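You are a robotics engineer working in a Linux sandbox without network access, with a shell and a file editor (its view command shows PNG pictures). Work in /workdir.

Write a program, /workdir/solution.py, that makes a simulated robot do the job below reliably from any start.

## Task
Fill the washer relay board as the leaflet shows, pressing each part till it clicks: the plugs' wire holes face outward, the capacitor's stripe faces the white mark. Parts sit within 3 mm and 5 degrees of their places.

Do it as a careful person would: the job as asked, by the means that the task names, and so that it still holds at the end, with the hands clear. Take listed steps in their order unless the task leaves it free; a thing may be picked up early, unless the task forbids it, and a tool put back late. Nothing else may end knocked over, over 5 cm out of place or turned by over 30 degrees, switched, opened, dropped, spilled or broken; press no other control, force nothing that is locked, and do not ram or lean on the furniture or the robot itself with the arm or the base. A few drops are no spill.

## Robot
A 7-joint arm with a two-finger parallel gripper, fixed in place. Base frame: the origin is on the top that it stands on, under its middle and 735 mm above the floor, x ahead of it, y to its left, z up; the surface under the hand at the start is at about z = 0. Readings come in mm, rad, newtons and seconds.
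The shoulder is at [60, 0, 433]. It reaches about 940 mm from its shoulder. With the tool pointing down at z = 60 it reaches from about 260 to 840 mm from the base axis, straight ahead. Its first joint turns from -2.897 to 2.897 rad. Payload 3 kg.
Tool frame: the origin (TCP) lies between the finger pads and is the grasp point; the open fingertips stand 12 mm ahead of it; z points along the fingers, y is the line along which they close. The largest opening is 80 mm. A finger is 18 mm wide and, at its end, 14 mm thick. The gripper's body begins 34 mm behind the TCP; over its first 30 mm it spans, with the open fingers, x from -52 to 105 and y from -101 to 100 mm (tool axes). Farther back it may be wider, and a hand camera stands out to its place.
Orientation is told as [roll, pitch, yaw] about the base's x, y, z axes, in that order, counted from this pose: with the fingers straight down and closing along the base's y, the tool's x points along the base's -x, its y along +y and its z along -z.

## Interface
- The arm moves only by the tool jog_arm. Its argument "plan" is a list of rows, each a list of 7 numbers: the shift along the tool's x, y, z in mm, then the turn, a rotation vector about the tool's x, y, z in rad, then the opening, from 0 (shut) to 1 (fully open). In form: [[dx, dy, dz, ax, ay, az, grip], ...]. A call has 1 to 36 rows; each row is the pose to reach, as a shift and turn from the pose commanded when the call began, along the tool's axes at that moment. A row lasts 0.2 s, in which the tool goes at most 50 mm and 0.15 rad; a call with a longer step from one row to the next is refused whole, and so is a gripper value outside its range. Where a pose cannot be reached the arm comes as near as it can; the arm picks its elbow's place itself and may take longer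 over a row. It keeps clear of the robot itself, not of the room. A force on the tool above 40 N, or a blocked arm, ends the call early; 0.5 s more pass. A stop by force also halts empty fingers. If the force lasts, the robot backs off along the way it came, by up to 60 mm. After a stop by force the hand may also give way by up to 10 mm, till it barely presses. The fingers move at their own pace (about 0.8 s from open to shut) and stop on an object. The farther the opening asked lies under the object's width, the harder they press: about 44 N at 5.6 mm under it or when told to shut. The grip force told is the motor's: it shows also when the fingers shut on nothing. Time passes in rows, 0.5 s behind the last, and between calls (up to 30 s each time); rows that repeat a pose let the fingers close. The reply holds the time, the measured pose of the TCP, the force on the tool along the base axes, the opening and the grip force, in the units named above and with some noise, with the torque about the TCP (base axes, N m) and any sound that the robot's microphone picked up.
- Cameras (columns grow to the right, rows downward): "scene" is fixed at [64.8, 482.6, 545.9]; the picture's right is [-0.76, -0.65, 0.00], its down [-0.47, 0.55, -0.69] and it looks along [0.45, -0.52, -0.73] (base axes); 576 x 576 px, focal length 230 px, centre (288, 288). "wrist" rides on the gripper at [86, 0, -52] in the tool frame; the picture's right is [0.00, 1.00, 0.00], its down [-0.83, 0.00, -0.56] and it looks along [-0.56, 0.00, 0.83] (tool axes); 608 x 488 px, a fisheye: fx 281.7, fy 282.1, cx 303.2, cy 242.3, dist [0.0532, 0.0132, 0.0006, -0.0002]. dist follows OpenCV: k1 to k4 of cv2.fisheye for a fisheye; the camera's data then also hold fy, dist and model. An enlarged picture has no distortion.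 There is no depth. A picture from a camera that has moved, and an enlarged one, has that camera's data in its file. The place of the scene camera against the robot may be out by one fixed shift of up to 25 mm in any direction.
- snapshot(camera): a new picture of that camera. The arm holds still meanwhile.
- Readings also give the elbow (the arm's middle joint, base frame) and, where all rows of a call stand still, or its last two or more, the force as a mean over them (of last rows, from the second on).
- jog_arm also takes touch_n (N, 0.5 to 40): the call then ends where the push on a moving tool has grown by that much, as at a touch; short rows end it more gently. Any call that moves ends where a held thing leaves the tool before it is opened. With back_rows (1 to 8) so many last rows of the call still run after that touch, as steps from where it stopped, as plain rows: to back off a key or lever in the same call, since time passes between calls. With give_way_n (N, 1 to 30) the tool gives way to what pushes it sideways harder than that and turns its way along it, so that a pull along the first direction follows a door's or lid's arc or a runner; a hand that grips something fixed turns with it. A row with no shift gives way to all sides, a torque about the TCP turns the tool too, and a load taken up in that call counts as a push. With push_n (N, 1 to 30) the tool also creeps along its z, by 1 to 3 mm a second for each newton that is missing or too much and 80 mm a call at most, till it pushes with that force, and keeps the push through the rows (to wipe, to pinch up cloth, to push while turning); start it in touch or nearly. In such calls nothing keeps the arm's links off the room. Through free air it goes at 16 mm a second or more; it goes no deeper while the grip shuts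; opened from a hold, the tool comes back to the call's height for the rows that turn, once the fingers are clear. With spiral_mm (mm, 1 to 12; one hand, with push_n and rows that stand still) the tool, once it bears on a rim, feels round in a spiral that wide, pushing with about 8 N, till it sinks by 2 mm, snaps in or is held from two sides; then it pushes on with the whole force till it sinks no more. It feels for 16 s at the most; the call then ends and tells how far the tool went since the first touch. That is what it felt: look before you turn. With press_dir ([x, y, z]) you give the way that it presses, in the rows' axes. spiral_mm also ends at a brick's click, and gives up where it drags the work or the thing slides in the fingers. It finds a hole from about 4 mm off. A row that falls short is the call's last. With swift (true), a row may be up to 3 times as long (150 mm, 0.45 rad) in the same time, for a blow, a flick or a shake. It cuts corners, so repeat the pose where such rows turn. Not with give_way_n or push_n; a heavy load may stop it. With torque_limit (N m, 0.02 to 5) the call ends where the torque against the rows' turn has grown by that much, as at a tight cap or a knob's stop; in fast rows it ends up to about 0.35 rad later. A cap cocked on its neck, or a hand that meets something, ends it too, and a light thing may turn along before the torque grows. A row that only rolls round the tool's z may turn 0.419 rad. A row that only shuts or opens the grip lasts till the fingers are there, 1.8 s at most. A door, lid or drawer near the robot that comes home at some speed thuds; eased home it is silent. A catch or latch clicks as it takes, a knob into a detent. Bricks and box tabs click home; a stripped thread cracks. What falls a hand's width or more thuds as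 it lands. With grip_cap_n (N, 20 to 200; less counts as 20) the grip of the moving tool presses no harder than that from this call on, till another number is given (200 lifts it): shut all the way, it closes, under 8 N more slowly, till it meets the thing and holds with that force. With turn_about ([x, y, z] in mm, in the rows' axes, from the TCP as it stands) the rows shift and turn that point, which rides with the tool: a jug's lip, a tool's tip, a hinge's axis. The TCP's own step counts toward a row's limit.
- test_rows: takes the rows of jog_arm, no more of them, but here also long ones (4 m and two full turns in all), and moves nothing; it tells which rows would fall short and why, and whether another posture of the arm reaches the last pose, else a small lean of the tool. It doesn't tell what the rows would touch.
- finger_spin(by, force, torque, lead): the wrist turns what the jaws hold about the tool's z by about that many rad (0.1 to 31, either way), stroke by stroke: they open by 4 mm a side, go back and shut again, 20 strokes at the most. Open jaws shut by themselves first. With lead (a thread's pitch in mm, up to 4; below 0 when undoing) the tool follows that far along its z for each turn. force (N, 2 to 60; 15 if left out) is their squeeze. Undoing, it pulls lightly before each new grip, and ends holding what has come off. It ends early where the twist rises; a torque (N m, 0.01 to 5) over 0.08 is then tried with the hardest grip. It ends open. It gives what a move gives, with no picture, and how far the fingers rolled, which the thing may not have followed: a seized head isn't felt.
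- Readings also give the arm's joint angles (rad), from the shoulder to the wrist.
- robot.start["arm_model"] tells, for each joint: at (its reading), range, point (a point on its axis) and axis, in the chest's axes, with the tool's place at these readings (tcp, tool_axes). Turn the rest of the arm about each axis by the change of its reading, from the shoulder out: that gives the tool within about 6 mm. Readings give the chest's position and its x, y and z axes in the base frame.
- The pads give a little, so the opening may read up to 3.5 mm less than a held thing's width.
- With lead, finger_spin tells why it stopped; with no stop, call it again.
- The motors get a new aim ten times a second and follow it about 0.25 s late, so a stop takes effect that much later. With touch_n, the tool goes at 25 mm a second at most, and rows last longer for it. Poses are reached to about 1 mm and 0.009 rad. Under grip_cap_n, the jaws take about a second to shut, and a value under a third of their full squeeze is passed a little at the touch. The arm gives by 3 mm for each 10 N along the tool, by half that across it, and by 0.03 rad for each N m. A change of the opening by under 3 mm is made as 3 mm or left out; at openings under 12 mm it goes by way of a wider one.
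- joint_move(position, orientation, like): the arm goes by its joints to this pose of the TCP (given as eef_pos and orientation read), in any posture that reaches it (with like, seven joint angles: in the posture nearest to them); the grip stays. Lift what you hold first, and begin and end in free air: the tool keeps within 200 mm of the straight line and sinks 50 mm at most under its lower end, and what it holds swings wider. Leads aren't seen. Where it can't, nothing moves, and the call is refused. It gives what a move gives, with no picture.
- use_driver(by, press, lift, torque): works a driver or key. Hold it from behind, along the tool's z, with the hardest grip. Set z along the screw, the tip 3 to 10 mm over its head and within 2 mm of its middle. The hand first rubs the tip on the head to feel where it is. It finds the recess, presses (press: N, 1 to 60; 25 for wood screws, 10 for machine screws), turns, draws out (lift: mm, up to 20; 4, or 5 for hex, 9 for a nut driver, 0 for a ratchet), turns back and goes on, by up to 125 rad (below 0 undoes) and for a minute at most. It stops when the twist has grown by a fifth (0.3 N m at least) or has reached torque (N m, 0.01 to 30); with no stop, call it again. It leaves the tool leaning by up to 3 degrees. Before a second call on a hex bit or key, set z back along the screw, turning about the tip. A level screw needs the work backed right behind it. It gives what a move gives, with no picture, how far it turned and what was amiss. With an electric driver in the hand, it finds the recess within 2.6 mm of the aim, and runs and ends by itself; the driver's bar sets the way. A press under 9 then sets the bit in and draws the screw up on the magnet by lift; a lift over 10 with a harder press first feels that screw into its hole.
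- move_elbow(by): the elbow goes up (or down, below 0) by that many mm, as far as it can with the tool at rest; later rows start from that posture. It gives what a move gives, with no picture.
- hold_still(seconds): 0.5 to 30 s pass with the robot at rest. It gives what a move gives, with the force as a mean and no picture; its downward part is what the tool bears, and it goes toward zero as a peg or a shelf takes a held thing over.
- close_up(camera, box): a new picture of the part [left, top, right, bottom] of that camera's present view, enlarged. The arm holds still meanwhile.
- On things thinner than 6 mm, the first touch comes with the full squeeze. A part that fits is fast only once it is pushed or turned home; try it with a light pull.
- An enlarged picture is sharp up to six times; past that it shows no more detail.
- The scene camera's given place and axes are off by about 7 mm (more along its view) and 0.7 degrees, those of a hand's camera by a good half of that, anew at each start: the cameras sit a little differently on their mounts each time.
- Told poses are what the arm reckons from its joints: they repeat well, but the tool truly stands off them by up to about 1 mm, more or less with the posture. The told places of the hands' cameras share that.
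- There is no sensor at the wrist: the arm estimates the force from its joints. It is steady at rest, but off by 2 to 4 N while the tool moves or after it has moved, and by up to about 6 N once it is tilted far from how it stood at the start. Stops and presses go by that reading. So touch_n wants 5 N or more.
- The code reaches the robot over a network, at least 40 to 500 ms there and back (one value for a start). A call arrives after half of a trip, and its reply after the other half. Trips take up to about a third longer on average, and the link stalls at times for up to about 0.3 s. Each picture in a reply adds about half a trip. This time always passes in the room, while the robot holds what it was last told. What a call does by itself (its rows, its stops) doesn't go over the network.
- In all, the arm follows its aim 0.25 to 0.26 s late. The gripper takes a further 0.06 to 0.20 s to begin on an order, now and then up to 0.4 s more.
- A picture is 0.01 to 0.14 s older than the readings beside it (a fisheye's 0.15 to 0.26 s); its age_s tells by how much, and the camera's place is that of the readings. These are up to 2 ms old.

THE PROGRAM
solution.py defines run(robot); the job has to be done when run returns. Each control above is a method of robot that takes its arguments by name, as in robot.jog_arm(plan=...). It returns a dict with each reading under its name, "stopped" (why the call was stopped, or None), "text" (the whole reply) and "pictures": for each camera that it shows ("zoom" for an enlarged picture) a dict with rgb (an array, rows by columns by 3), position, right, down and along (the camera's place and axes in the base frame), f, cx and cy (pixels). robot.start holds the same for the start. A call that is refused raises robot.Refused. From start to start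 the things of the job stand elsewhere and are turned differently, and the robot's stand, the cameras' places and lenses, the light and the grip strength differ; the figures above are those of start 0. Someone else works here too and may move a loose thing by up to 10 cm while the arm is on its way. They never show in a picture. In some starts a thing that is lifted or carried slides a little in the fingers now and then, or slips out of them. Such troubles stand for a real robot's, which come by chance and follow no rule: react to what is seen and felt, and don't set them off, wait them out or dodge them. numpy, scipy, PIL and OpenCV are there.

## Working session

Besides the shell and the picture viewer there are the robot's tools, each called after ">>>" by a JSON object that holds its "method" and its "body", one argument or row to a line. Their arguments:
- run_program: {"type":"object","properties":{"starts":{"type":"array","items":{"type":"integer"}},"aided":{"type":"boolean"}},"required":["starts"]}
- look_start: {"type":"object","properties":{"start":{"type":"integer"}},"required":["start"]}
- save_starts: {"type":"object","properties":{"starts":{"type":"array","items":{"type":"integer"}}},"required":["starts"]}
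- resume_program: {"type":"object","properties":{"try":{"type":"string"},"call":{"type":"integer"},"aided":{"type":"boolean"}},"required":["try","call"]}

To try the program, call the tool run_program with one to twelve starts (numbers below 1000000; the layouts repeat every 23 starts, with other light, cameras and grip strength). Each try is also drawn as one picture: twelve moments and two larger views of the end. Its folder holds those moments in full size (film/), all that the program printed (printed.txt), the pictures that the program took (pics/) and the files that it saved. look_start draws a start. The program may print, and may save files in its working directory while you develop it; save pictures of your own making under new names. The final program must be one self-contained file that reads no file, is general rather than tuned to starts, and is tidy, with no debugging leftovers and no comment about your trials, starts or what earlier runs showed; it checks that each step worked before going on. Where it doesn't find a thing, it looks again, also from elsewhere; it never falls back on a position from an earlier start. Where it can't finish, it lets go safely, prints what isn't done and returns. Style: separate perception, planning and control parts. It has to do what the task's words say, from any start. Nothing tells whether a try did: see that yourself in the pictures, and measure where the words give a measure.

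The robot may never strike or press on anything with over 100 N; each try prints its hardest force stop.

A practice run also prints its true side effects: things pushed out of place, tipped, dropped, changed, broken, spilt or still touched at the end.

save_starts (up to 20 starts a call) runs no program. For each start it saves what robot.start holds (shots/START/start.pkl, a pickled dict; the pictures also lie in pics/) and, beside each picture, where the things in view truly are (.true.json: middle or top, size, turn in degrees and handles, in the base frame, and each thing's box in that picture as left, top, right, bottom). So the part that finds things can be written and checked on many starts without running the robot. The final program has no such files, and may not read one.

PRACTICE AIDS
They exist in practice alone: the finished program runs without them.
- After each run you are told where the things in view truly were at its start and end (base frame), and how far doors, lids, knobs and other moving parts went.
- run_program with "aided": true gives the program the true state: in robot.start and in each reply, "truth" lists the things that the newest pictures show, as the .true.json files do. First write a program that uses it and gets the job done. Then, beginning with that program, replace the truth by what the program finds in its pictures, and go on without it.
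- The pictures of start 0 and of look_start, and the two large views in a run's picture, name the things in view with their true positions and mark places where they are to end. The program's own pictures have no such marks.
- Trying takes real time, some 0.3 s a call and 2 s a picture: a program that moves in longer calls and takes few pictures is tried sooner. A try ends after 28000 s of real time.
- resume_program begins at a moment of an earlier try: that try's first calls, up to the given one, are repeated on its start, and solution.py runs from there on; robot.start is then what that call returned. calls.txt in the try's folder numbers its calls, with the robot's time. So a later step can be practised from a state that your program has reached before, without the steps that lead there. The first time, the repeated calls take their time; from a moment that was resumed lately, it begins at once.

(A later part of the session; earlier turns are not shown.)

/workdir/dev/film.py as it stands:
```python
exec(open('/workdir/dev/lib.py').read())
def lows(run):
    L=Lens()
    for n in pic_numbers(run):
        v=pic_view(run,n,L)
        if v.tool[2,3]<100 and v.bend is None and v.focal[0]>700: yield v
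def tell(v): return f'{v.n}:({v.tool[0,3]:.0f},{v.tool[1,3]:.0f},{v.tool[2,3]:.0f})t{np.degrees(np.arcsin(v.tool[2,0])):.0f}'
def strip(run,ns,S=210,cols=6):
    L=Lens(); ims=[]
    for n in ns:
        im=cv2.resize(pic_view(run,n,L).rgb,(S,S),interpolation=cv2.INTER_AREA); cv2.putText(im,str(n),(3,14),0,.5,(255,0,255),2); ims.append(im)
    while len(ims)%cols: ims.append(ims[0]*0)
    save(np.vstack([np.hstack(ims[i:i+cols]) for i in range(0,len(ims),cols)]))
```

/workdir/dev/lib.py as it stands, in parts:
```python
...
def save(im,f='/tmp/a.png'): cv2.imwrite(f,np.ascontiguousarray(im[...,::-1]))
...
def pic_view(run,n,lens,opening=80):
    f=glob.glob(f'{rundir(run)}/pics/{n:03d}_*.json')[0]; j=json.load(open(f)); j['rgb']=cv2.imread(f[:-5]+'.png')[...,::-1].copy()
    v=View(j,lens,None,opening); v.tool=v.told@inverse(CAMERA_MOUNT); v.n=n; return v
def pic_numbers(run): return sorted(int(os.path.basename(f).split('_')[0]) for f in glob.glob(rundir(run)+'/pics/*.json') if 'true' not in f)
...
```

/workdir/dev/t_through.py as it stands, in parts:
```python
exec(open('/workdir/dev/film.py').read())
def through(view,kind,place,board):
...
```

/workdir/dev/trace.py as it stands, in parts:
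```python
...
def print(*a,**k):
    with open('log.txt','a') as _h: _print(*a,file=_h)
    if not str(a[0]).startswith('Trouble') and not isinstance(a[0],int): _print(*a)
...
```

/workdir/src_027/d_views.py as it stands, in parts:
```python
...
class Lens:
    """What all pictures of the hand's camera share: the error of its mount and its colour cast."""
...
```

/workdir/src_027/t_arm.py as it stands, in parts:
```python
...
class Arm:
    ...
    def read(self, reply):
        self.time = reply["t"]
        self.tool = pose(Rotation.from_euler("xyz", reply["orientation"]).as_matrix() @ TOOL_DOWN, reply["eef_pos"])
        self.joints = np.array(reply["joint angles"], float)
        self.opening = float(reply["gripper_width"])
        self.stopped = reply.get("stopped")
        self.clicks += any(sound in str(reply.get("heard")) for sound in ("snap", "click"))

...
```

View /tmp/end.png

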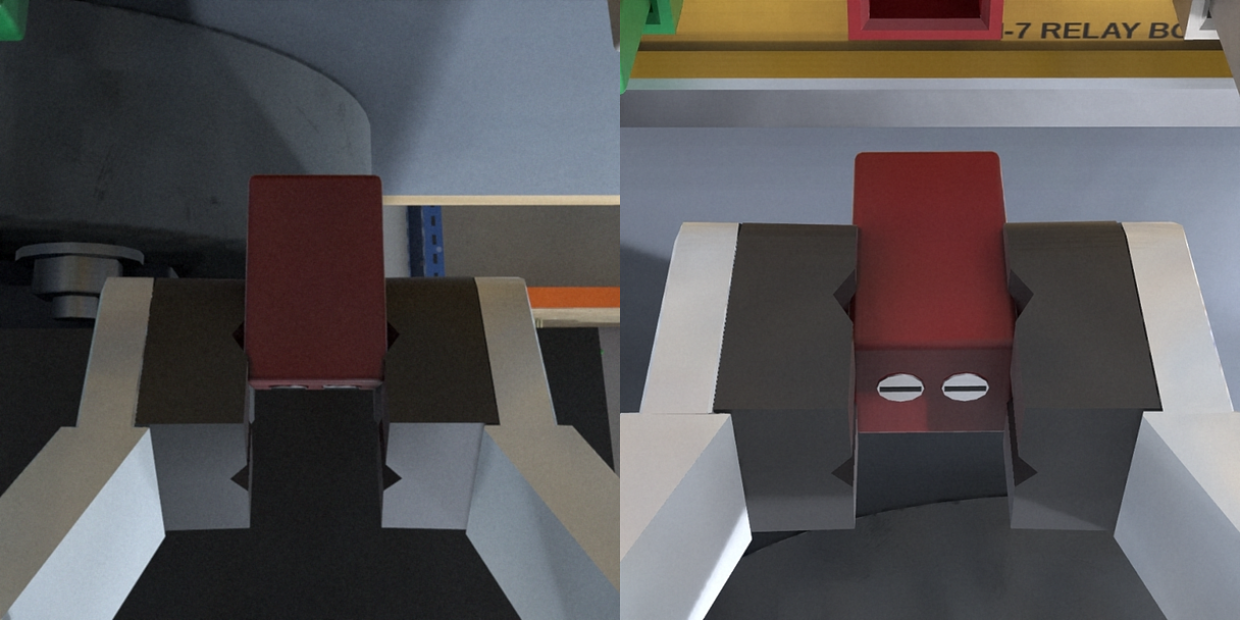

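```bash
cd /workdir && export OMP_NUM_THREADS=1 && python3 - <<'E'
exec(open('/workdir/dev/film.py').read())
L=Lens()
def grab(r,n,S):
    im=cv2.resize(pic_view(r,n,L).rgb,(S,S),interpolation=cv2.INTER_AREA); cv2.putText(im,f'{r[-3:]}:{n}',(3,16),0,.55,(255,0,255),2); return im
top=[]
for r in ('027_start328','027_start323'):
    ns=pic_numbers(r); last=list(lows(r))[-1].n
    cand=[n for n in ns if n>last+3 and pic_view(r,n,L).bend is None]; print(r,cand)
    top.append(grab(r,cand[0],600))
a=[n for n in pic_numbers('027_start332') if 414<=n<=464]; print(a)
b=[n for n in pic_numbers('027_start325') if 586<=n<=640]; print(b)
row=[grab('027_start332',n,200) for n in (a[:5]+a[-1:])]; row+= [row[0]*0]*(6-len(row))
row2=[grab('027_start325',n,200) for n in b[:6]]; row2+= [row[0]*0]*(6-len(row2))
save(np.vstack([np.hstack(top),np.hstack(row),np.hstack(row2)]),'/tmp/end2.png')
E
sed -n '416,432p' runs/027_start332/calls.txt | tr '\n' ';'; echo; sed -n '603,612p' runs/027_start325/calls.txt | tr '\n' ';'
```

```text
027_start328 [1002]
027_start323 [1118]
[416, 428, 434, 435, 436, 437, 438, 440, 441, 442, 443, 444, 450, 455, 464]
[589, 604, 612, 613, 616, 617, 618, 623, 629, 636]
416 718.4 s joint_move;417 720.3 s joint_move;418 722.2 s joint_move;419 723.2 s hold_still;420 723.3 s close_up;421 724.2 s jog_arm;422 725.9 s jog_arm;423 727.1 s jog_arm;424 728.3 s jog_arm;425 730.8 s joint_move;426 732.1 s joint_move;427 733.4 s joint_move;428 734.7 s joint_move;429 735.9 s joint_move;430 737.2 s joint_move;431 738.9 s joint_move;432 740.0 s hold_still;
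603 1153.2 s jog_arm;604 1154.2 s jog_arm;605 1155.9 s jog_arm;606 1157.8 s joint_move;607 1158.9 s hold_still;608 1159.0 s close_up;609 1161.1 s joint_move;610 1162.7 s joint_move;611 1164.2 s joint_move;612 1165.8 s joint_move;
```

View /tmp/end2.png

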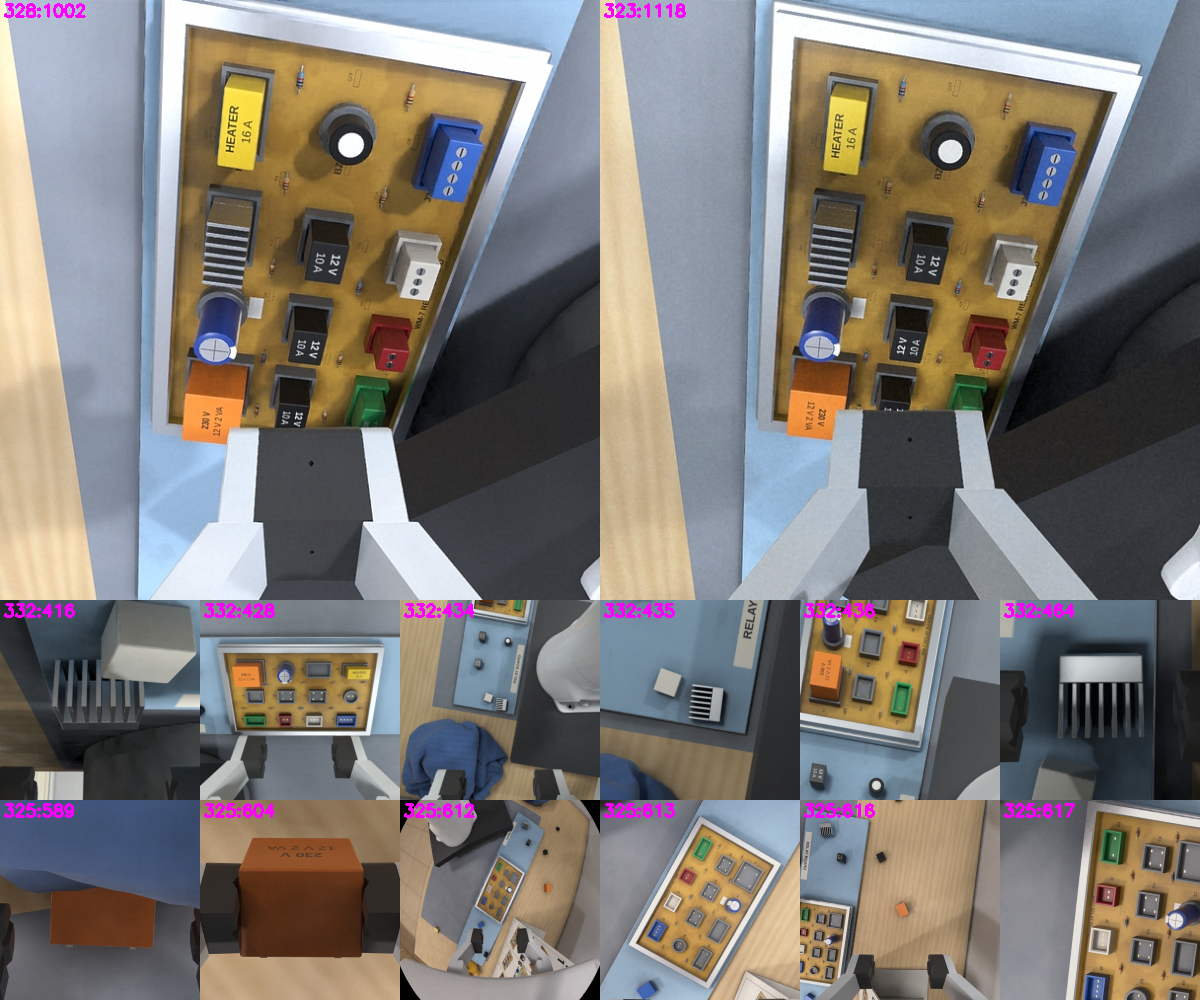

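```bash
cd /workdir && md5sum solution.py
```

```text
bfff96fadcb16d8c0546327f0306a525  solution.py
```

>>> {"method": "run_program", "body": {
  "starts": [335,336,337,338,339,340,341,342,343,344,345]
}}

```text
start 335: the program ran to its end; ended at 1961 s after 1159 calls; force stops 0; side effects: none; picture: runs/028_start335/film.png
truly, at the start (base frame, mm): small transformer middle [226.0, 264.0, 22.0], turned -176.0 degrees; can capacitor middle [261.0, -153.0, 18.0], turned -76.0 degrees; heat sink middle [198.0, 210.0, 22.0], turned 0.0 degrees; heater relay middle [33.0, -400.0, 7.0], turned -151.0 degrees; cube relay middle [260.0, 145.0, 20.0], turned 90.0 degrees; cube relay middle [260.0, 210.0, 20.0], turned 90.0 degrees; cube relay middle [303.0, -316.0, 17.0], turned 65.0 degrees; round buzzer middle [356.0, 195.0, 8.0], turned 162.0 degrees; fuse carrier middle [262.0, -234.0, 15.0], turned -135.0 degrees; red terminal plug middle [221.0, -331.0, 16.0], turned 88.0 degrees; blue terminal plug middle [261.0, -187.0, 16.0], turned -143.0 degrees; yellow towel middle [259.0, -487.0, 24.0], its own corners [[277.0, -403.0, 3.0], [333.0, -493.0, 5.0], [291.0, -637.0, 13.0], [282.0, -422.0, 40.0]], 24% lying open; insulating tape middle [350.0, -740.0, 235.0], turned 0.0 degrees; relay board leaflet middle [490.0, -310.0, 133.0], turned -104.0 degrees; insulating tape middle [350.0, -820.0, 235.0], turned 0.0 degrees
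truly, at the end (base frame, mm): small transformer middle [271.0, 53.0, 35.0], turned 91.0 degrees; can capacitor middle [274.0, 5.0, 37.0], turned -88.0 degrees; heat sink middle [275.0, -39.0, 35.0], turned 91.0 degrees; heater relay middle [276.0, -87.0, 33.0], turned -89.0 degrees; cube relay middle [233.0, 51.0, 33.0], turned 91.0 degrees; cube relay middle [234.0, 6.0, 33.0], turned 91.0 degrees; cube relay middle [235.0, -39.0, 33.0], turned -89.0 degrees; round buzzer middle [236.0, -87.0, 30.0], turned 166.0 degrees; fuse carrier middle [193.0, 54.0, 31.0], turned 91.0 degrees; red terminal plug middle [194.0, 8.0, 32.0], turned -89.0 degrees; white terminal plug middle [195.0, -36.0, 32.0], turned -89.0 degrees; blue terminal plug middle [196.0, -85.0, 32.0], turned -89.0 degrees; washer relay board middle [236.0, -15.0, 22.0], turned -89.0 degrees; relay fixture plate middle [236.0, -15.0, 13.0], turned -89.0 degrees; relay board leaflet middle [490.0, -310.0, 133.0], turned -104.0 degrees
Trouble: the arm didn't get there (the held thing left the tool; the commanded pose is now the measured one).
Trouble: the fingers didn't close on the fuse carrier as they should.
Trouble: there is no way to take the fuse carrier.
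Trouble: the fingers didn't close on the fuse carrier as they should.
Trouble: the fingers didn't close on the fuse carrier as they should.
Trouble: the blue plug isn't as it was.
The board is filled.

start 336: the program ran to its end; ended at 1717 s after 1058 calls; force stops 0; side effects: none; picture: runs/028_start336/film.png
truly, at the start (base frame, mm): small transformer middle [264.0, 146.0, 22.0], turned 71.0 degrees; can capacitor middle [285.0, -244.0, 18.0], turned 109.0 degrees; heat sink middle [198.0, 110.0, 22.0], turned 0.0 degrees; heater relay middle [237.0, -422.0, 16.0], turned -115.0 degrees; cube relay middle [301.0, 97.0, 17.0], turned -157.0 degrees; cube relay middle [282.0, -338.0, 17.0], turned 174.0 degrees; round buzzer middle [198.0, 45.0, 17.0], turned 90.0 degrees; fuse carrier middle [246.0, -347.0, 15.0], turned 51.0 degrees; red terminal plug middle [222.0, -462.0, 7.0], turned -176.0 degrees; blue terminal plug middle [151.0, -265.0, 16.0], turned 60.0 degrees; relay board leaflet middle [522.0, -466.0, 133.0], turned -81.0 degrees; yellow towel middle [259.0, -587.0, 24.0], its own corners [[277.0, -503.0, 3.0], [333.0, -593.0, 5.0], [291.0, -737.0, 13.0], [282.0, -522.0, 40.0]], 24% lying open; washer relay board middle [230.0, -115.0, 22.0], turned -90.0 degrees; relay fixture plate middle [230.0, -115.0, 13.0], turned -90.0 degrees
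truly, at the end (base frame, mm): small transformer middle [266.0, -47.0, 35.0], turned 90.0 degrees; can capacitor middle [268.0, -95.0, 37.0], turned -90.0 degrees; heat sink middle [268.0, -139.0, 35.0], turned 90.0 degrees; heater relay middle [268.0, -188.0, 33.0], turned -90.0 degrees; cube relay middle [228.0, -49.0, 33.0], turned 91.0 degrees; cube relay middle [228.0, -139.0, 33.0], turned -90.0 degrees; cube relay middle [228.0, -94.0, 33.0], turned 90.0 degrees; round buzzer middle [228.0, -187.0, 30.0], turned 121.0 degrees; fuse carrier middle [188.0, -45.0, 31.0], turned 90.0 degrees; red terminal plug middle [188.0, -91.0, 32.0], turned -90.0 degrees; white terminal plug middle [188.0, -135.0, 32.0], turned -90.0 degrees; blue terminal plug middle [188.0, -184.0, 32.0], turned -90.0 degrees; washer relay board middle [230.0, -115.0, 22.0], turned -90.0 degrees; relay fixture plate middle [230.0, -115.0, 13.0], turned -90.0 degrees
Trouble: the heat sink isn't as it was.
Trouble: the arm didn't get there (the held thing left the tool; the commanded pose is now the measured one).
The board is filled.

start 337: the program ran to its end; ended at 2626 s after 1310 calls; force stops 1, the hardest at 66 N; side effects: none; picture: runs/028_start337/film.png
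truly, at the start (base frame, mm): small transformer middle [260.0, 73.0, 22.0], turned -90.0 degrees; can capacitor middle [309.0, -439.0, 18.0], turned -102.0 degrees; heat sink middle [181.0, 127.0, 15.0], turned 157.0 degrees; heater relay middle [250.0, -536.0, 16.0], turned 27.0 degrees; cube relay middle [260.0, -55.0, 20.0], turned 90.0 degrees; cube relay middle [222.0, 119.0, 17.0], turned -10.0 degrees; cube relay middle [251.0, -465.0, 17.0], turned 10.0 degrees; round buzzer middle [323.0, 68.0, 8.0], turned 92.0 degrees; fuse carrier middle [169.0, -448.0, 15.0], turned -103.0 degrees; red terminal plug middle [225.0, -497.0, 16.0], turned -38.0 degrees; white terminal plug middle [262.0, 17.0, 16.0], turned 120.0 degrees; blue terminal plug middle [268.0, -353.0, 16.0], turned -30.0 degrees; washer relay board middle [230.0, -215.0, 22.0], turned -90.0 degrees; relay fixture plate middle [230.0, -215.0, 13.0], turned -90.0 degrees; relay board leaflet middle [542.0, -500.0, 133.0], turned -79.0 degrees
truly, at the end (base frame, mm): small transformer middle [278.0, -148.0, 35.0], turned -92.0 degrees; can capacitor middle [279.0, -196.0, 37.0], turned -91.0 degrees; heat sink middle [278.0, -240.0, 35.0], turned 88.0 degrees; heater relay middle [277.0, -289.0, 33.0], turned 88.0 degrees; cube relay middle [240.0, -150.0, 33.0], turned 89.0 degrees; cube relay middle [239.0, -195.0, 33.0], turned 89.0 degrees; cube relay middle [238.0, -240.0, 33.0], turned 89.0 degrees; round buzzer middle [237.0, -288.0, 30.0], turned -2.0 degrees; fuse carrier middle [200.0, -145.0, 31.0], turned 89.0 degrees; red terminal plug middle [199.0, -191.0, 32.0], turned -92.0 degrees; white terminal plug middle [198.0, -235.0, 32.0], turned -91.0 degrees; blue terminal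 plug middle [197.0, -284.0, 32.0], turned -92.0 degrees; washer relay board middle [240.0, -216.0, 22.0], turned -91.0 degrees; relay fixture plate middle [240.0, -215.0, 13.0], turned -91.0 degrees; relay board leaflet middle [542.0, -500.0, 133.0], turned -79.0 degrees
Trouble: the fingers didn't close on the heat sink as they should.
Trouble: the heat sink isn't as it was.
Trouble: the fingers didn't close on the heat sink as they should.
Trouble: the heat sink isn't as it was.
Trouble: the fingers didn't close on the heat sink as they should.
Trouble: the heat sink isn't as it was.
Trouble: the heat sink isn't as it was.
The board is filled.

start 338: the program ran to its end; ended at 1643 s after 1122 calls; force stops 0; side effects: none; picture: runs/028_start338/film.png
truly, at the start (base frame, mm): small transformer middle [260.0, 73.0, 22.0], turned -90.0 degrees; can capacitor middle [308.0, -543.0, 18.0], turned 31.0 degrees; heat sink middle [198.0, 10.0, 22.0], turned 0.0 degrees; heater relay middle [211.0, -543.0, 16.0], turned -62.0 degrees; cube relay middle [260.0, -55.0, 20.0], turned 90.0 degrees; cube relay middle [204.0, 112.0, 17.0], turned 90.0 degrees; cube relay middle [273.0, -428.0, 17.0], turned 95.0 degrees; round buzzer middle [198.0, -55.0, 17.0], turned 90.0 degrees; fuse carrier middle [267.0, -487.0, 15.0], turned -6.0 degrees; red terminal plug middle [266.0, -521.0, 16.0], turned -22.0 degrees; white terminal plug middle [198.0, 70.0, 19.0], turned -90.0 degrees; blue terminal plug middle [324.0, -494.0, 11.0], turned -167.0 degrees; relay board leaflet middle [470.0, -514.0, 133.0], turned -86.0 degrees; washer relay board middle [230.0, -215.0, 22.0], turned -90.0 degrees; relay fixture plate middle [230.0, -215.0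, 13.0], turned -90.0 degrees
truly, at the end (base frame, mm): small transformer middle [277.0, -149.0, 35.0], turned -91.0 degrees; can capacitor middle [278.0, -197.0, 37.0], turned -91.0 degrees; heat sink middle [277.0, -241.0, 35.0], turned -91.0 degrees; heater relay middle [276.0, -290.0, 33.0], turned -92.0 degrees; cube relay middle [239.0, -150.0, 33.0], turned 88.0 degrees; cube relay middle [237.0, -240.0, 33.0], turned 89.0 degrees; cube relay middle [238.0, -195.0, 33.0], turned -91.0 degrees; round buzzer middle [236.0, -288.0, 30.0], turned 84.0 degrees; fuse carrier middle [199.0, -145.0, 31.0], turned -91.0 degrees; red terminal plug middle [198.0, -191.0, 32.0], turned -92.0 degrees; white terminal plug middle [197.0, -235.0, 32.0], turned -92.0 degrees; blue terminal plug middle [196.0, -284.0, 32.0], turned -91.0 degrees; washer relay board middle [240.0, -216.0, 22.0], turned -91.0 degrees; relay fixture plate middle [240.0, -216.0, 13.0], turned -91.0 degrees; relay board leaflet middle [470.0, -514.0, 133.0], turned -86.0 degrees
Trouble: the arm didn't get there (the held thing left the tool; the commanded pose is now the measured one).
Trouble: the arm didn't get there (the held thing left the tool; the commanded pose is now the measured one).
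Trouble: the arm didn't get there (the held thing left the tool; the commanded pose is now the measured one).
Trouble: the place for the cube relay isn't free.
The board is filled.

start 339: the program ran to its end; ended at 1672 s after 1043 calls; force stops 1, the hardest at 50 N; side effects: none; picture: runs/028_start339/film.png
truly, at the start (base frame, mm): small transformer middle [244.0, 154.0, 22.0], turned 49.0 degrees; can capacitor middle [166.0, -307.0, 18.0], turned -74.0 degrees; heat sink middle [194.0, 210.0, 17.0], turned -109.0 degrees; heater relay middle [176.0, -437.0, 16.0], turned 16.0 degrees; cube relay middle [260.0, 45.0, 20.0], turned 90.0 degrees; cube relay middle [260.0, 110.0, 20.0], turned 90.0 degrees; cube relay middle [244.0, -352.0, 17.0], turned 74.0 degrees; round buzzer middle [330.0, 134.0, 8.0], turned -99.0 degrees; fuse carrier middle [197.0, -355.0, 15.0], turned -145.0 degrees; red terminal plug middle [214.0, -435.0, 16.0], turned 74.0 degrees; white terminal plug middle [198.0, 170.0, 19.0], turned -90.0 degrees; blue terminal plug middle [260.0, -247.0, 16.0], turned 68.0 degrees; relay board leaflet middle [500.0, -414.0, 133.0], turned -94.0 degrees; yellow towel middle [259.0, -587.0, 24.0], its own corners [[277.0, -503.0, 3.0], [333.0, -593.0, 5.0], [291.0, -737.0, 13.0], [282.0, -522.0, 40.0]], 24% lying open; washer relay board middle [230.0, -115.0, 22.0], turned -90.0 degrees; relay fixture plate middle [230.0, -115.0, 13.0], turned -90.0 degrees
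truly, at the end (base frame, mm): small transformer middle [266.0, -47.0, 35.0], turned 90.0 degrees; can capacitor middle [268.0, -95.0, 37.0], turned -90.0 degrees; heat sink middle [268.0, -139.0, 35.0], turned 90.0 degrees; heater relay middle [268.0, -188.0, 33.0], turned -90.0 degrees; cube relay middle [228.0, -49.0, 33.0], turned 90.0 degrees; cube relay middle [228.0, -94.0, 33.0], turned 90.0 degrees; cube relay middle [228.0, -139.0, 33.0], turned -90.0 degrees; round buzzer middle [228.0, -187.0, 30.0], turned 76.0 degrees; fuse carrier middle [188.0, -45.0, 31.0], turned -90.0 degrees; red terminal plug middle [188.0, -91.0, 32.0], turned -90.0 degrees; white terminal plug middle [188.0, -135.0, 32.0], turned -90.0 degrees; blue terminal plug middle [188.0, -184.0, 32.0], turned -90.0 degrees; washer relay board middle [230.0, -115.0, 22.0], turned -90.0 degrees; relay fixture plate middle [230.0, -115.0, 13.0], turned -90.0 degrees; relay board leaflet middle [500.0, -414.0, 133.0], turned -94.0 degrees
Trouble: the arm didn't get there (the held thing left the tool; the commanded pose is now the measured one).
Trouble: the arm didn't get there (the held thing left the tool; the commanded pose is now the measured one).
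Trouble: the fingers met something on their way to the blue plug.
Trouble: the fingers met something on their way to the blue plug.
Trouble: the arm didn't get there (the held thing left the tool; the commanded pose is now the measured one).
The board is filled.

start 340: the program ran to its end; ended at 1521 s after 900 calls; force stops 0; side effects: none; picture: runs/028_start340/film.png
truly, at the start (base frame, mm): small transformer middle [239.0, 712.0, 22.0], turned -169.0 degrees; can capacitor middle [283.0, 242.0, 18.0], turned -69.0 degrees; heat sink middle [198.0, 610.0, 22.0], turned 0.0 degrees; heater relay middle [260.0, 95.0, 20.0], turned 0.0 degrees; cube relay middle [260.0, 545.0, 20.0], turned 90.0 degrees; cube relay middle [260.0, 610.0, 20.0], turned 90.0 degrees; cube relay middle [294.0, 179.0, 17.0], turned -1.0 degrees; round buzzer middle [336.0, 715.0, 8.0], turned -89.0 degrees; fuse carrier middle [171.0, 114.0, 15.0], turned 90.0 degrees; red terminal plug middle [223.0, 52.0, 16.0], turned -57.0 degrees; white terminal plug middle [244.0, 669.0, 16.0], turned 22.0 degrees; blue terminal plug middle [158.0, 248.0, 16.0], turned -142.0 degrees; washer relay board middle [230.0, 385.0, 22.0], turned -90.0 degrees; relay fixture plate middle [230.0, 385.0, 13.0], turned -90.0 degrees
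truly, at the end (base frame, mm): small transformer middle [266.0, 453.0, 35.0], turned -90.0 degrees; can capacitor middle [268.0, 405.0, 37.0], turned -90.0 degrees; heat sink middle [268.0, 361.0, 35.0], turned -90.0 degrees; heater relay middle [268.0, 312.0, 33.0], turned 90.0 degrees; cube relay middle [228.0, 451.0, 33.0], turned 90.0 degrees; cube relay middle [228.0, 406.0, 33.0], turned 90.0 degrees; cube relay middle [228.0, 361.0, 33.0], turned -89.0 degrees; round buzzer middle [228.0, 313.0, 30.0], turned -71.0 degrees; fuse carrier middle [188.0, 455.0, 31.0], turned 90.0 degrees; red terminal plug middle [188.0, 409.0, 32.0], turned -90.0 degrees; white terminal plug middle [188.0, 365.0, 32.0], turned -90.0 degrees; blue terminal plug middle [188.0, 316.0, 32.0], turned -90.0 degrees; washer relay board middle [230.0, 385.0, 22.0], turned -90.0 degrees; relay fixture plate middle [230.0, 385.0, 13.0], turned -90.0 degrees
Trouble: the arm didn't get there (the held thing left the tool; the commanded pose is now the measured one).
Trouble: the arm didn't get there (the held thing left the tool; the commanded pose is now the measured one).
The board is filled.

start 341: the program ran to its end; ended at 1537 s after 972 calls; force stops 0; side effects: none; picture: runs/028_start341/film.png
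truly, at the start (base frame, mm): small transformer middle [238.0, 229.0, 19.0], turned -52.0 degrees; can capacitor middle [325.0, -445.0, 9.0], turned 7.0 degrees; heat sink middle [259.0, 174.0, 17.0], turned 65.0 degrees; heater relay middle [197.0, -471.0, 11.0], turned 10.0 degrees; cube relay middle [334.0, 130.0, 11.0], turned -111.0 degrees; cube relay middle [260.0, 110.0, 20.0], turned 90.0 degrees; cube relay middle [294.0, -399.0, 17.0], turned -44.0 degrees; round buzzer middle [293.0, 91.0, 17.0], turned -64.0 degrees; fuse carrier middle [192.0, -358.0, 15.0], turned 113.0 degrees; red terminal plug middle [154.0, -470.0, 7.0], turned 138.0 degrees; white terminal plug middle [193.0, 247.0, 9.0], turned 118.0 degrees; blue terminal plug middle [237.0, -298.0, 16.0], turned 117.0 degrees; relay board leaflet middle [561.0, -400.0, 133.0], turned -84.0 degrees; washer relay board middle [230.0, -115.0, 22.0], turned -90.0 degrees; relay fixture plate middle [230.0, -115.0, 13.0], turned -90.0 degrees; yellow towel middle [259.0, -587.0, 24.0], its own corners [[277.0, -503.0, 3.0], [333.0, -593.0, 5.0], [291.0, -737.0, 13.0], [282.0, -522.0, 40.0]], 24% lying open
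truly, at the end (base frame, mm): small transformer middle [266.0, -47.0, 35.0], turned -90.0 degrees; can capacitor middle [268.0, -95.0, 37.0], turned -90.0 degrees; heat sink middle [268.0, -139.0, 35.0], turned 90.0 degrees; heater relay middle [268.0, -188.0, 33.0], turned 90.0 degrees; cube relay middle [228.0, -49.0, 33.0], turned -90.0 degrees; cube relay middle [228.0, -94.0, 33.0], turned 90.0 degrees; cube relay middle [228.0, -139.0, 33.0], turned -91.0 degrees; round buzzer middle [228.0, -187.0, 30.0], turned -99.0 degrees; fuse carrier middle [188.0, -45.0, 31.0], turned -89.0 degrees; red terminal plug middle [188.0, -91.0, 32.0], turned -90.0 degrees; white terminal plug middle [188.0, -135.0, 32.0], turned -90.0 degrees; blue terminal plug middle [188.0, -184.0, 32.0], turned -91.0 degrees; washer relay board middle [230.0, -115.0, 22.0], turned -90.0 degrees; relay fixture plate middle [230.0, -115.0, 13.0], turned -90.0 degrees; relay board leaflet middle [561.0, -400.0, 133.0], turned -84.0 degrees
Trouble: the place for the fuse carrier isn't free.
Trouble: the arm didn't get there (the held thing left the tool; the commanded pose is now the measured one).
The board is filled.

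start 342: the program ran to its end; ended at 1430 s after 965 calls; force stops 0; side effects: none; picture: runs/028_start342/film.png
truly, at the start (base frame, mm): small transformer middle [195.0, 431.0, 19.0], turned -98.0 degrees; can capacitor middle [273.0, -81.0, 18.0], turned -176.0 degrees; heat sink middle [250.0, 382.0, 17.0], turned -63.0 degrees; heater relay middle [169.0, -238.0, 16.0], turned 73.0 degrees; cube relay middle [308.0, 360.0, 17.0], turned -93.0 degrees; cube relay middle [260.0, 310.0, 20.0], turned 90.0 degrees; cube relay middle [292.0, -227.0, 17.0], turned 151.0 degrees; round buzzer middle [198.0, 245.0, 17.0], turned 90.0 degrees; fuse carrier middle [205.0, -125.0, 15.0], turned -100.0 degrees; white terminal plug middle [198.0, 370.0, 19.0], turned -90.0 degrees; blue terminal plug middle [167.0, -77.0, 16.0], turned -178.0 degrees; washer relay board middle [230.0, 85.0, 22.0], turned -90.0 degrees; relay fixture plate middle [230.0, 85.0, 13.0], turned -90.0 degrees; relay board leaflet middle [524.0, -183.0, 133.0], turned -98.0 degrees
truly, at the end (base frame, mm): small transformer middle [266.0, 153.0, 35.0], turned -90.0 degrees; can capacitor middle [268.0, 105.0, 37.0], turned -90.0 degrees; heat sink middle [268.0, 61.0, 35.0], turned -90.0 degrees; heater relay middle [268.0, 12.0, 33.0], turned 90.0 degrees; cube relay middle [228.0, 61.0, 33.0], turned -90.0 degrees; cube relay middle [228.0, 151.0, 33.0], turned 90.0 degrees; cube relay middle [228.0, 106.0, 33.0], turned -90.0 degrees; round buzzer middle [228.0, 13.0, 30.0], turned -89.0 degrees; fuse carrier middle [188.0, 155.0, 31.0], turned 90.0 degrees; red terminal plug middle [188.0, 109.0, 32.0], turned -90.0 degrees; white terminal plug middle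 [188.0, 65.0, 32.0], turned -90.0 degrees; blue terminal plug middle [188.0, 16.0, 32.0], turned -90.0 degrees; washer relay board middle [230.0, 85.0, 22.0], turned -90.0 degrees; relay fixture plate middle [230.0, 85.0, 13.0], turned -90.0 degrees; relay board leaflet middle [524.0, -183.0, 133.0], turned -98.0 degrees
The board is filled.

start 343: the program ran to its end; ended at 1962 s after 1127 calls; force stops 0; side effects: none; picture: runs/028_start343/film.png
truly, at the start (base frame, mm): small transformer middle [-9.0, 377.0, 22.0], turned -45.0 degrees; can capacitor middle [331.0, 81.0, 18.0], turned 159.0 degrees; heat sink middle [-76.0, 370.0, 17.0], turned -49.0 degrees; heater relay middle [409.0, -80.0, 16.0], turned 19.0 degrees; cube relay middle [21.0, 402.0, 17.0], turned 137.0 degrees; cube relay middle [35.0, 332.0, 20.0], turned 135.0 degrees; cube relay middle [418.0, -25.0, 17.0], turned 171.0 degrees; round buzzer middle [76.0, 354.0, 17.0], turned -16.0 degrees; fuse carrier middle [363.0, 49.0, 15.0], turned -36.0 degrees; red terminal plug middle [403.0, -177.0, 7.0], turned -60.0 degrees; white terminal plug middle [-157.0, 319.0, 7.0], turned -22.0 degrees; blue terminal plug middle [253.0, 45.0, 16.0], turned 124.0 degrees; washer relay board middle [173.0, 152.0, 22.0], turned -45.0 degrees; relay fixture plate middle [173.0, 152.0, 13.0], turned -45.0 degrees
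truly, at the end (base frame, mm): small transformer middle [154.0, 224.0, 35.0], turned -49.0 degrees; can capacitor middle [187.0, 189.0, 37.0], turned -49.0 degrees; heat sink middle [217.0, 156.0, 35.0], turned 131.0 degrees; heater relay middle [249.0, 120.0, 33.0], turned -49.0 degrees; cube relay middle [157.0, 164.0, 33.0], turned -49.0 degrees; cube relay middle [127.0, 197.0, 33.0], turned 131.0 degrees; cube relay middle [187.0, 130.0, 33.0], turned -49.0 degrees; round buzzer middle [218.0, 94.0, 30.0], turned -128.0 degrees; fuse carrier middle [94.0, 174.0, 31.0], turned -48.0 degrees; red terminal plug middle [125.0, 139.0, 32.0], turned -49.0 degrees; white terminal plug middle [154.0, 106.0, 32.0], turned -49.0 degrees; blue terminal plug middle [186.0, 70.0, 32.0], turned -49.0 degrees; washer relay board middle [172.0, 149.0, 22.0], turned -49.0 degrees; relay fixture plate middle [172.0, 149.0, 13.0], turned -48.0 degrees
Trouble: the heat sink isn't as it was.
The board is filled.

start 344: the program ran to its end; ended at 1473 s after 974 calls; force stops 0; side effects: none; picture: runs/028_start344/film.png
truly, at the start (base frame, mm): small transformer middle [250.0, 449.0, 22.0], turned 157.0 degrees; can capacitor middle [244.0, -3.0, 18.0], turned -18.0 degrees; heat sink middle [198.0, 410.0, 22.0], turned 0.0 degrees; heater relay middle [260.0, -105.0, 20.0], turned 0.0 degrees; cube relay middle [291.0, -56.0, 17.0], turned 68.0 degrees; fuse carrier middle [194.0, -86.0, 15.0], turned -104.0 degrees; red terminal plug middle [218.0, -134.0, 16.0], turned 67.0 degrees; blue terminal plug middle [168.0, 53.0, 16.0], turned -148.0 degrees; relay board leaflet middle [503.0, -165.0, 133.0], turned -97.0 degrees; yellow towel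 middle [259.0, -287.0, 24.0], its own corners [[277.0, -203.0, 3.0], [333.0, -293.0, 5.0], [291.0, -437.0, 13.0], [282.0, -222.0, 40.0]], 24% lying open
truly, at the end (base frame, mm): small transformer middle [274.0, 251.0, 35.0], turned 89.0 degrees; can capacitor middle [275.0, 203.0, 37.0], turned -91.0 degrees; heat sink middle [274.0, 159.0, 35.0], turned -91.0 degrees; heater relay middle [273.0, 110.0, 33.0], turned 89.0 degrees; cube relay middle [235.0, 205.0, 33.0], turned 89.0 degrees; cube relay middle [236.0, 250.0, 33.0], turned 89.0 degrees; cube relay middle [234.0, 160.0, 33.0], turned -91.0 degrees; round buzzer middle [233.0, 112.0, 30.0], turned 173.0 degrees; fuse carrier middle [196.0, 254.0, 31.0], turned 89.0 degrees; red terminal plug middle [195.0, 208.0, 32.0], turned -91.0 degrees; white terminal plug middle [194.0, 164.0, 32.0], turned -91.0 degrees; blue terminal plug middle [193.0, 115.0, 32.0], turned -91.0 degrees; washer relay board middle [237.0, 184.0, 22.0], turned -91.0 degrees; relay fixture plate middle [236.0, 184.0, 13.0], turned -91.0 degrees
The board is filled.

start 345: the program ran to its end; ended at 2423 s after 1269 calls; force stops 0; side effects: none; picture: runs/028_start345/film.png
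truly, at the start (base frame, mm): small transformer middle [62.0, 306.0, 22.0], turned -45.0 degrees; can capacitor middle [393.0, 18.0, 18.0], turned 61.0 degrees; heat sink middle [98.0, 272.0, 17.0], turned -152.0 degrees; heater relay middle [457.0, -131.0, 16.0], turned -10.0 degrees; cube relay middle [153.0, 306.0, 8.0], turned 158.0 degrees; cube relay middle [-10.0, 332.0, 11.0], turned -154.0 degrees; cube relay middle [398.0, -125.0, 17.0], turned 77.0 degrees; round buzzer middle [101.0, 350.0, 8.0], turned -19.0 degrees; fuse carrier middle [380.0, -100.0, 18.0], turned 45.0 degrees; red terminal plug middle [451.0, -208.0, 7.0], turned -64.0 degrees; white terminal plug middle [-29.0, 298.0, 7.0], turned -137.0 degrees; blue terminal plug middle [398.0, -52.0, 16.0], turned -136.0 degrees; yellow towel middle [598.0, -232.0, 24.0], its own corners [[551.0, -160.0, 3.0], [655.0, -183.0, 5.0], [727.0, -315.0, 13.0], [569.0, -170.0, 40.0]], 24% lying open; relay board leaflet middle [655.0, 54.0, 133.0], turned -33.0 degrees; insulating tape middle [841.0, -346.0, 235.0], turned 45.0 degrees
truly, at the end (base frame, mm): small transformer middle [207.0, 173.0, 35.0], turned -53.0 degrees; can capacitor middle [237.0, 135.0, 37.0], turned -54.0 degrees; heat sink middle [264.0, 100.0, 35.0], turned 127.0 degrees; heater relay middle [293.0, 61.0, 33.0], turned -53.0 degrees; cube relay middle [178.0, 148.0, 33.0], turned 126.0 degrees; cube relay middle [205.0, 112.0, 33.0], turned 127.0 degrees; cube relay middle [231.0, 76.0, 33.0], turned 127.0 degrees; round buzzer middle [260.0, 38.0, 30.0], turned -166.0 degrees; fuse carrier middle [143.0, 128.0, 31.0], turned -53.0 degrees; red terminal plug middle [171.0, 91.0, 32.0], turned -53.0 degrees; white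 terminal plug middle [197.0, 56.0, 32.0], turned -53.0 degrees; blue terminal plug middle [226.0, 16.0, 32.0], turned -53.0 degrees; washer relay board middle [219.0, 97.0, 22.0], turned -53.0 degrees; relay fixture plate middle [218.0, 96.0, 13.0], turned -53.0 degrees; relay board leaflet middle [655.0, 54.0, 133.0], turned -33.0 degrees
Trouble: the cube relay isn't as it was.
The board is filled.
```

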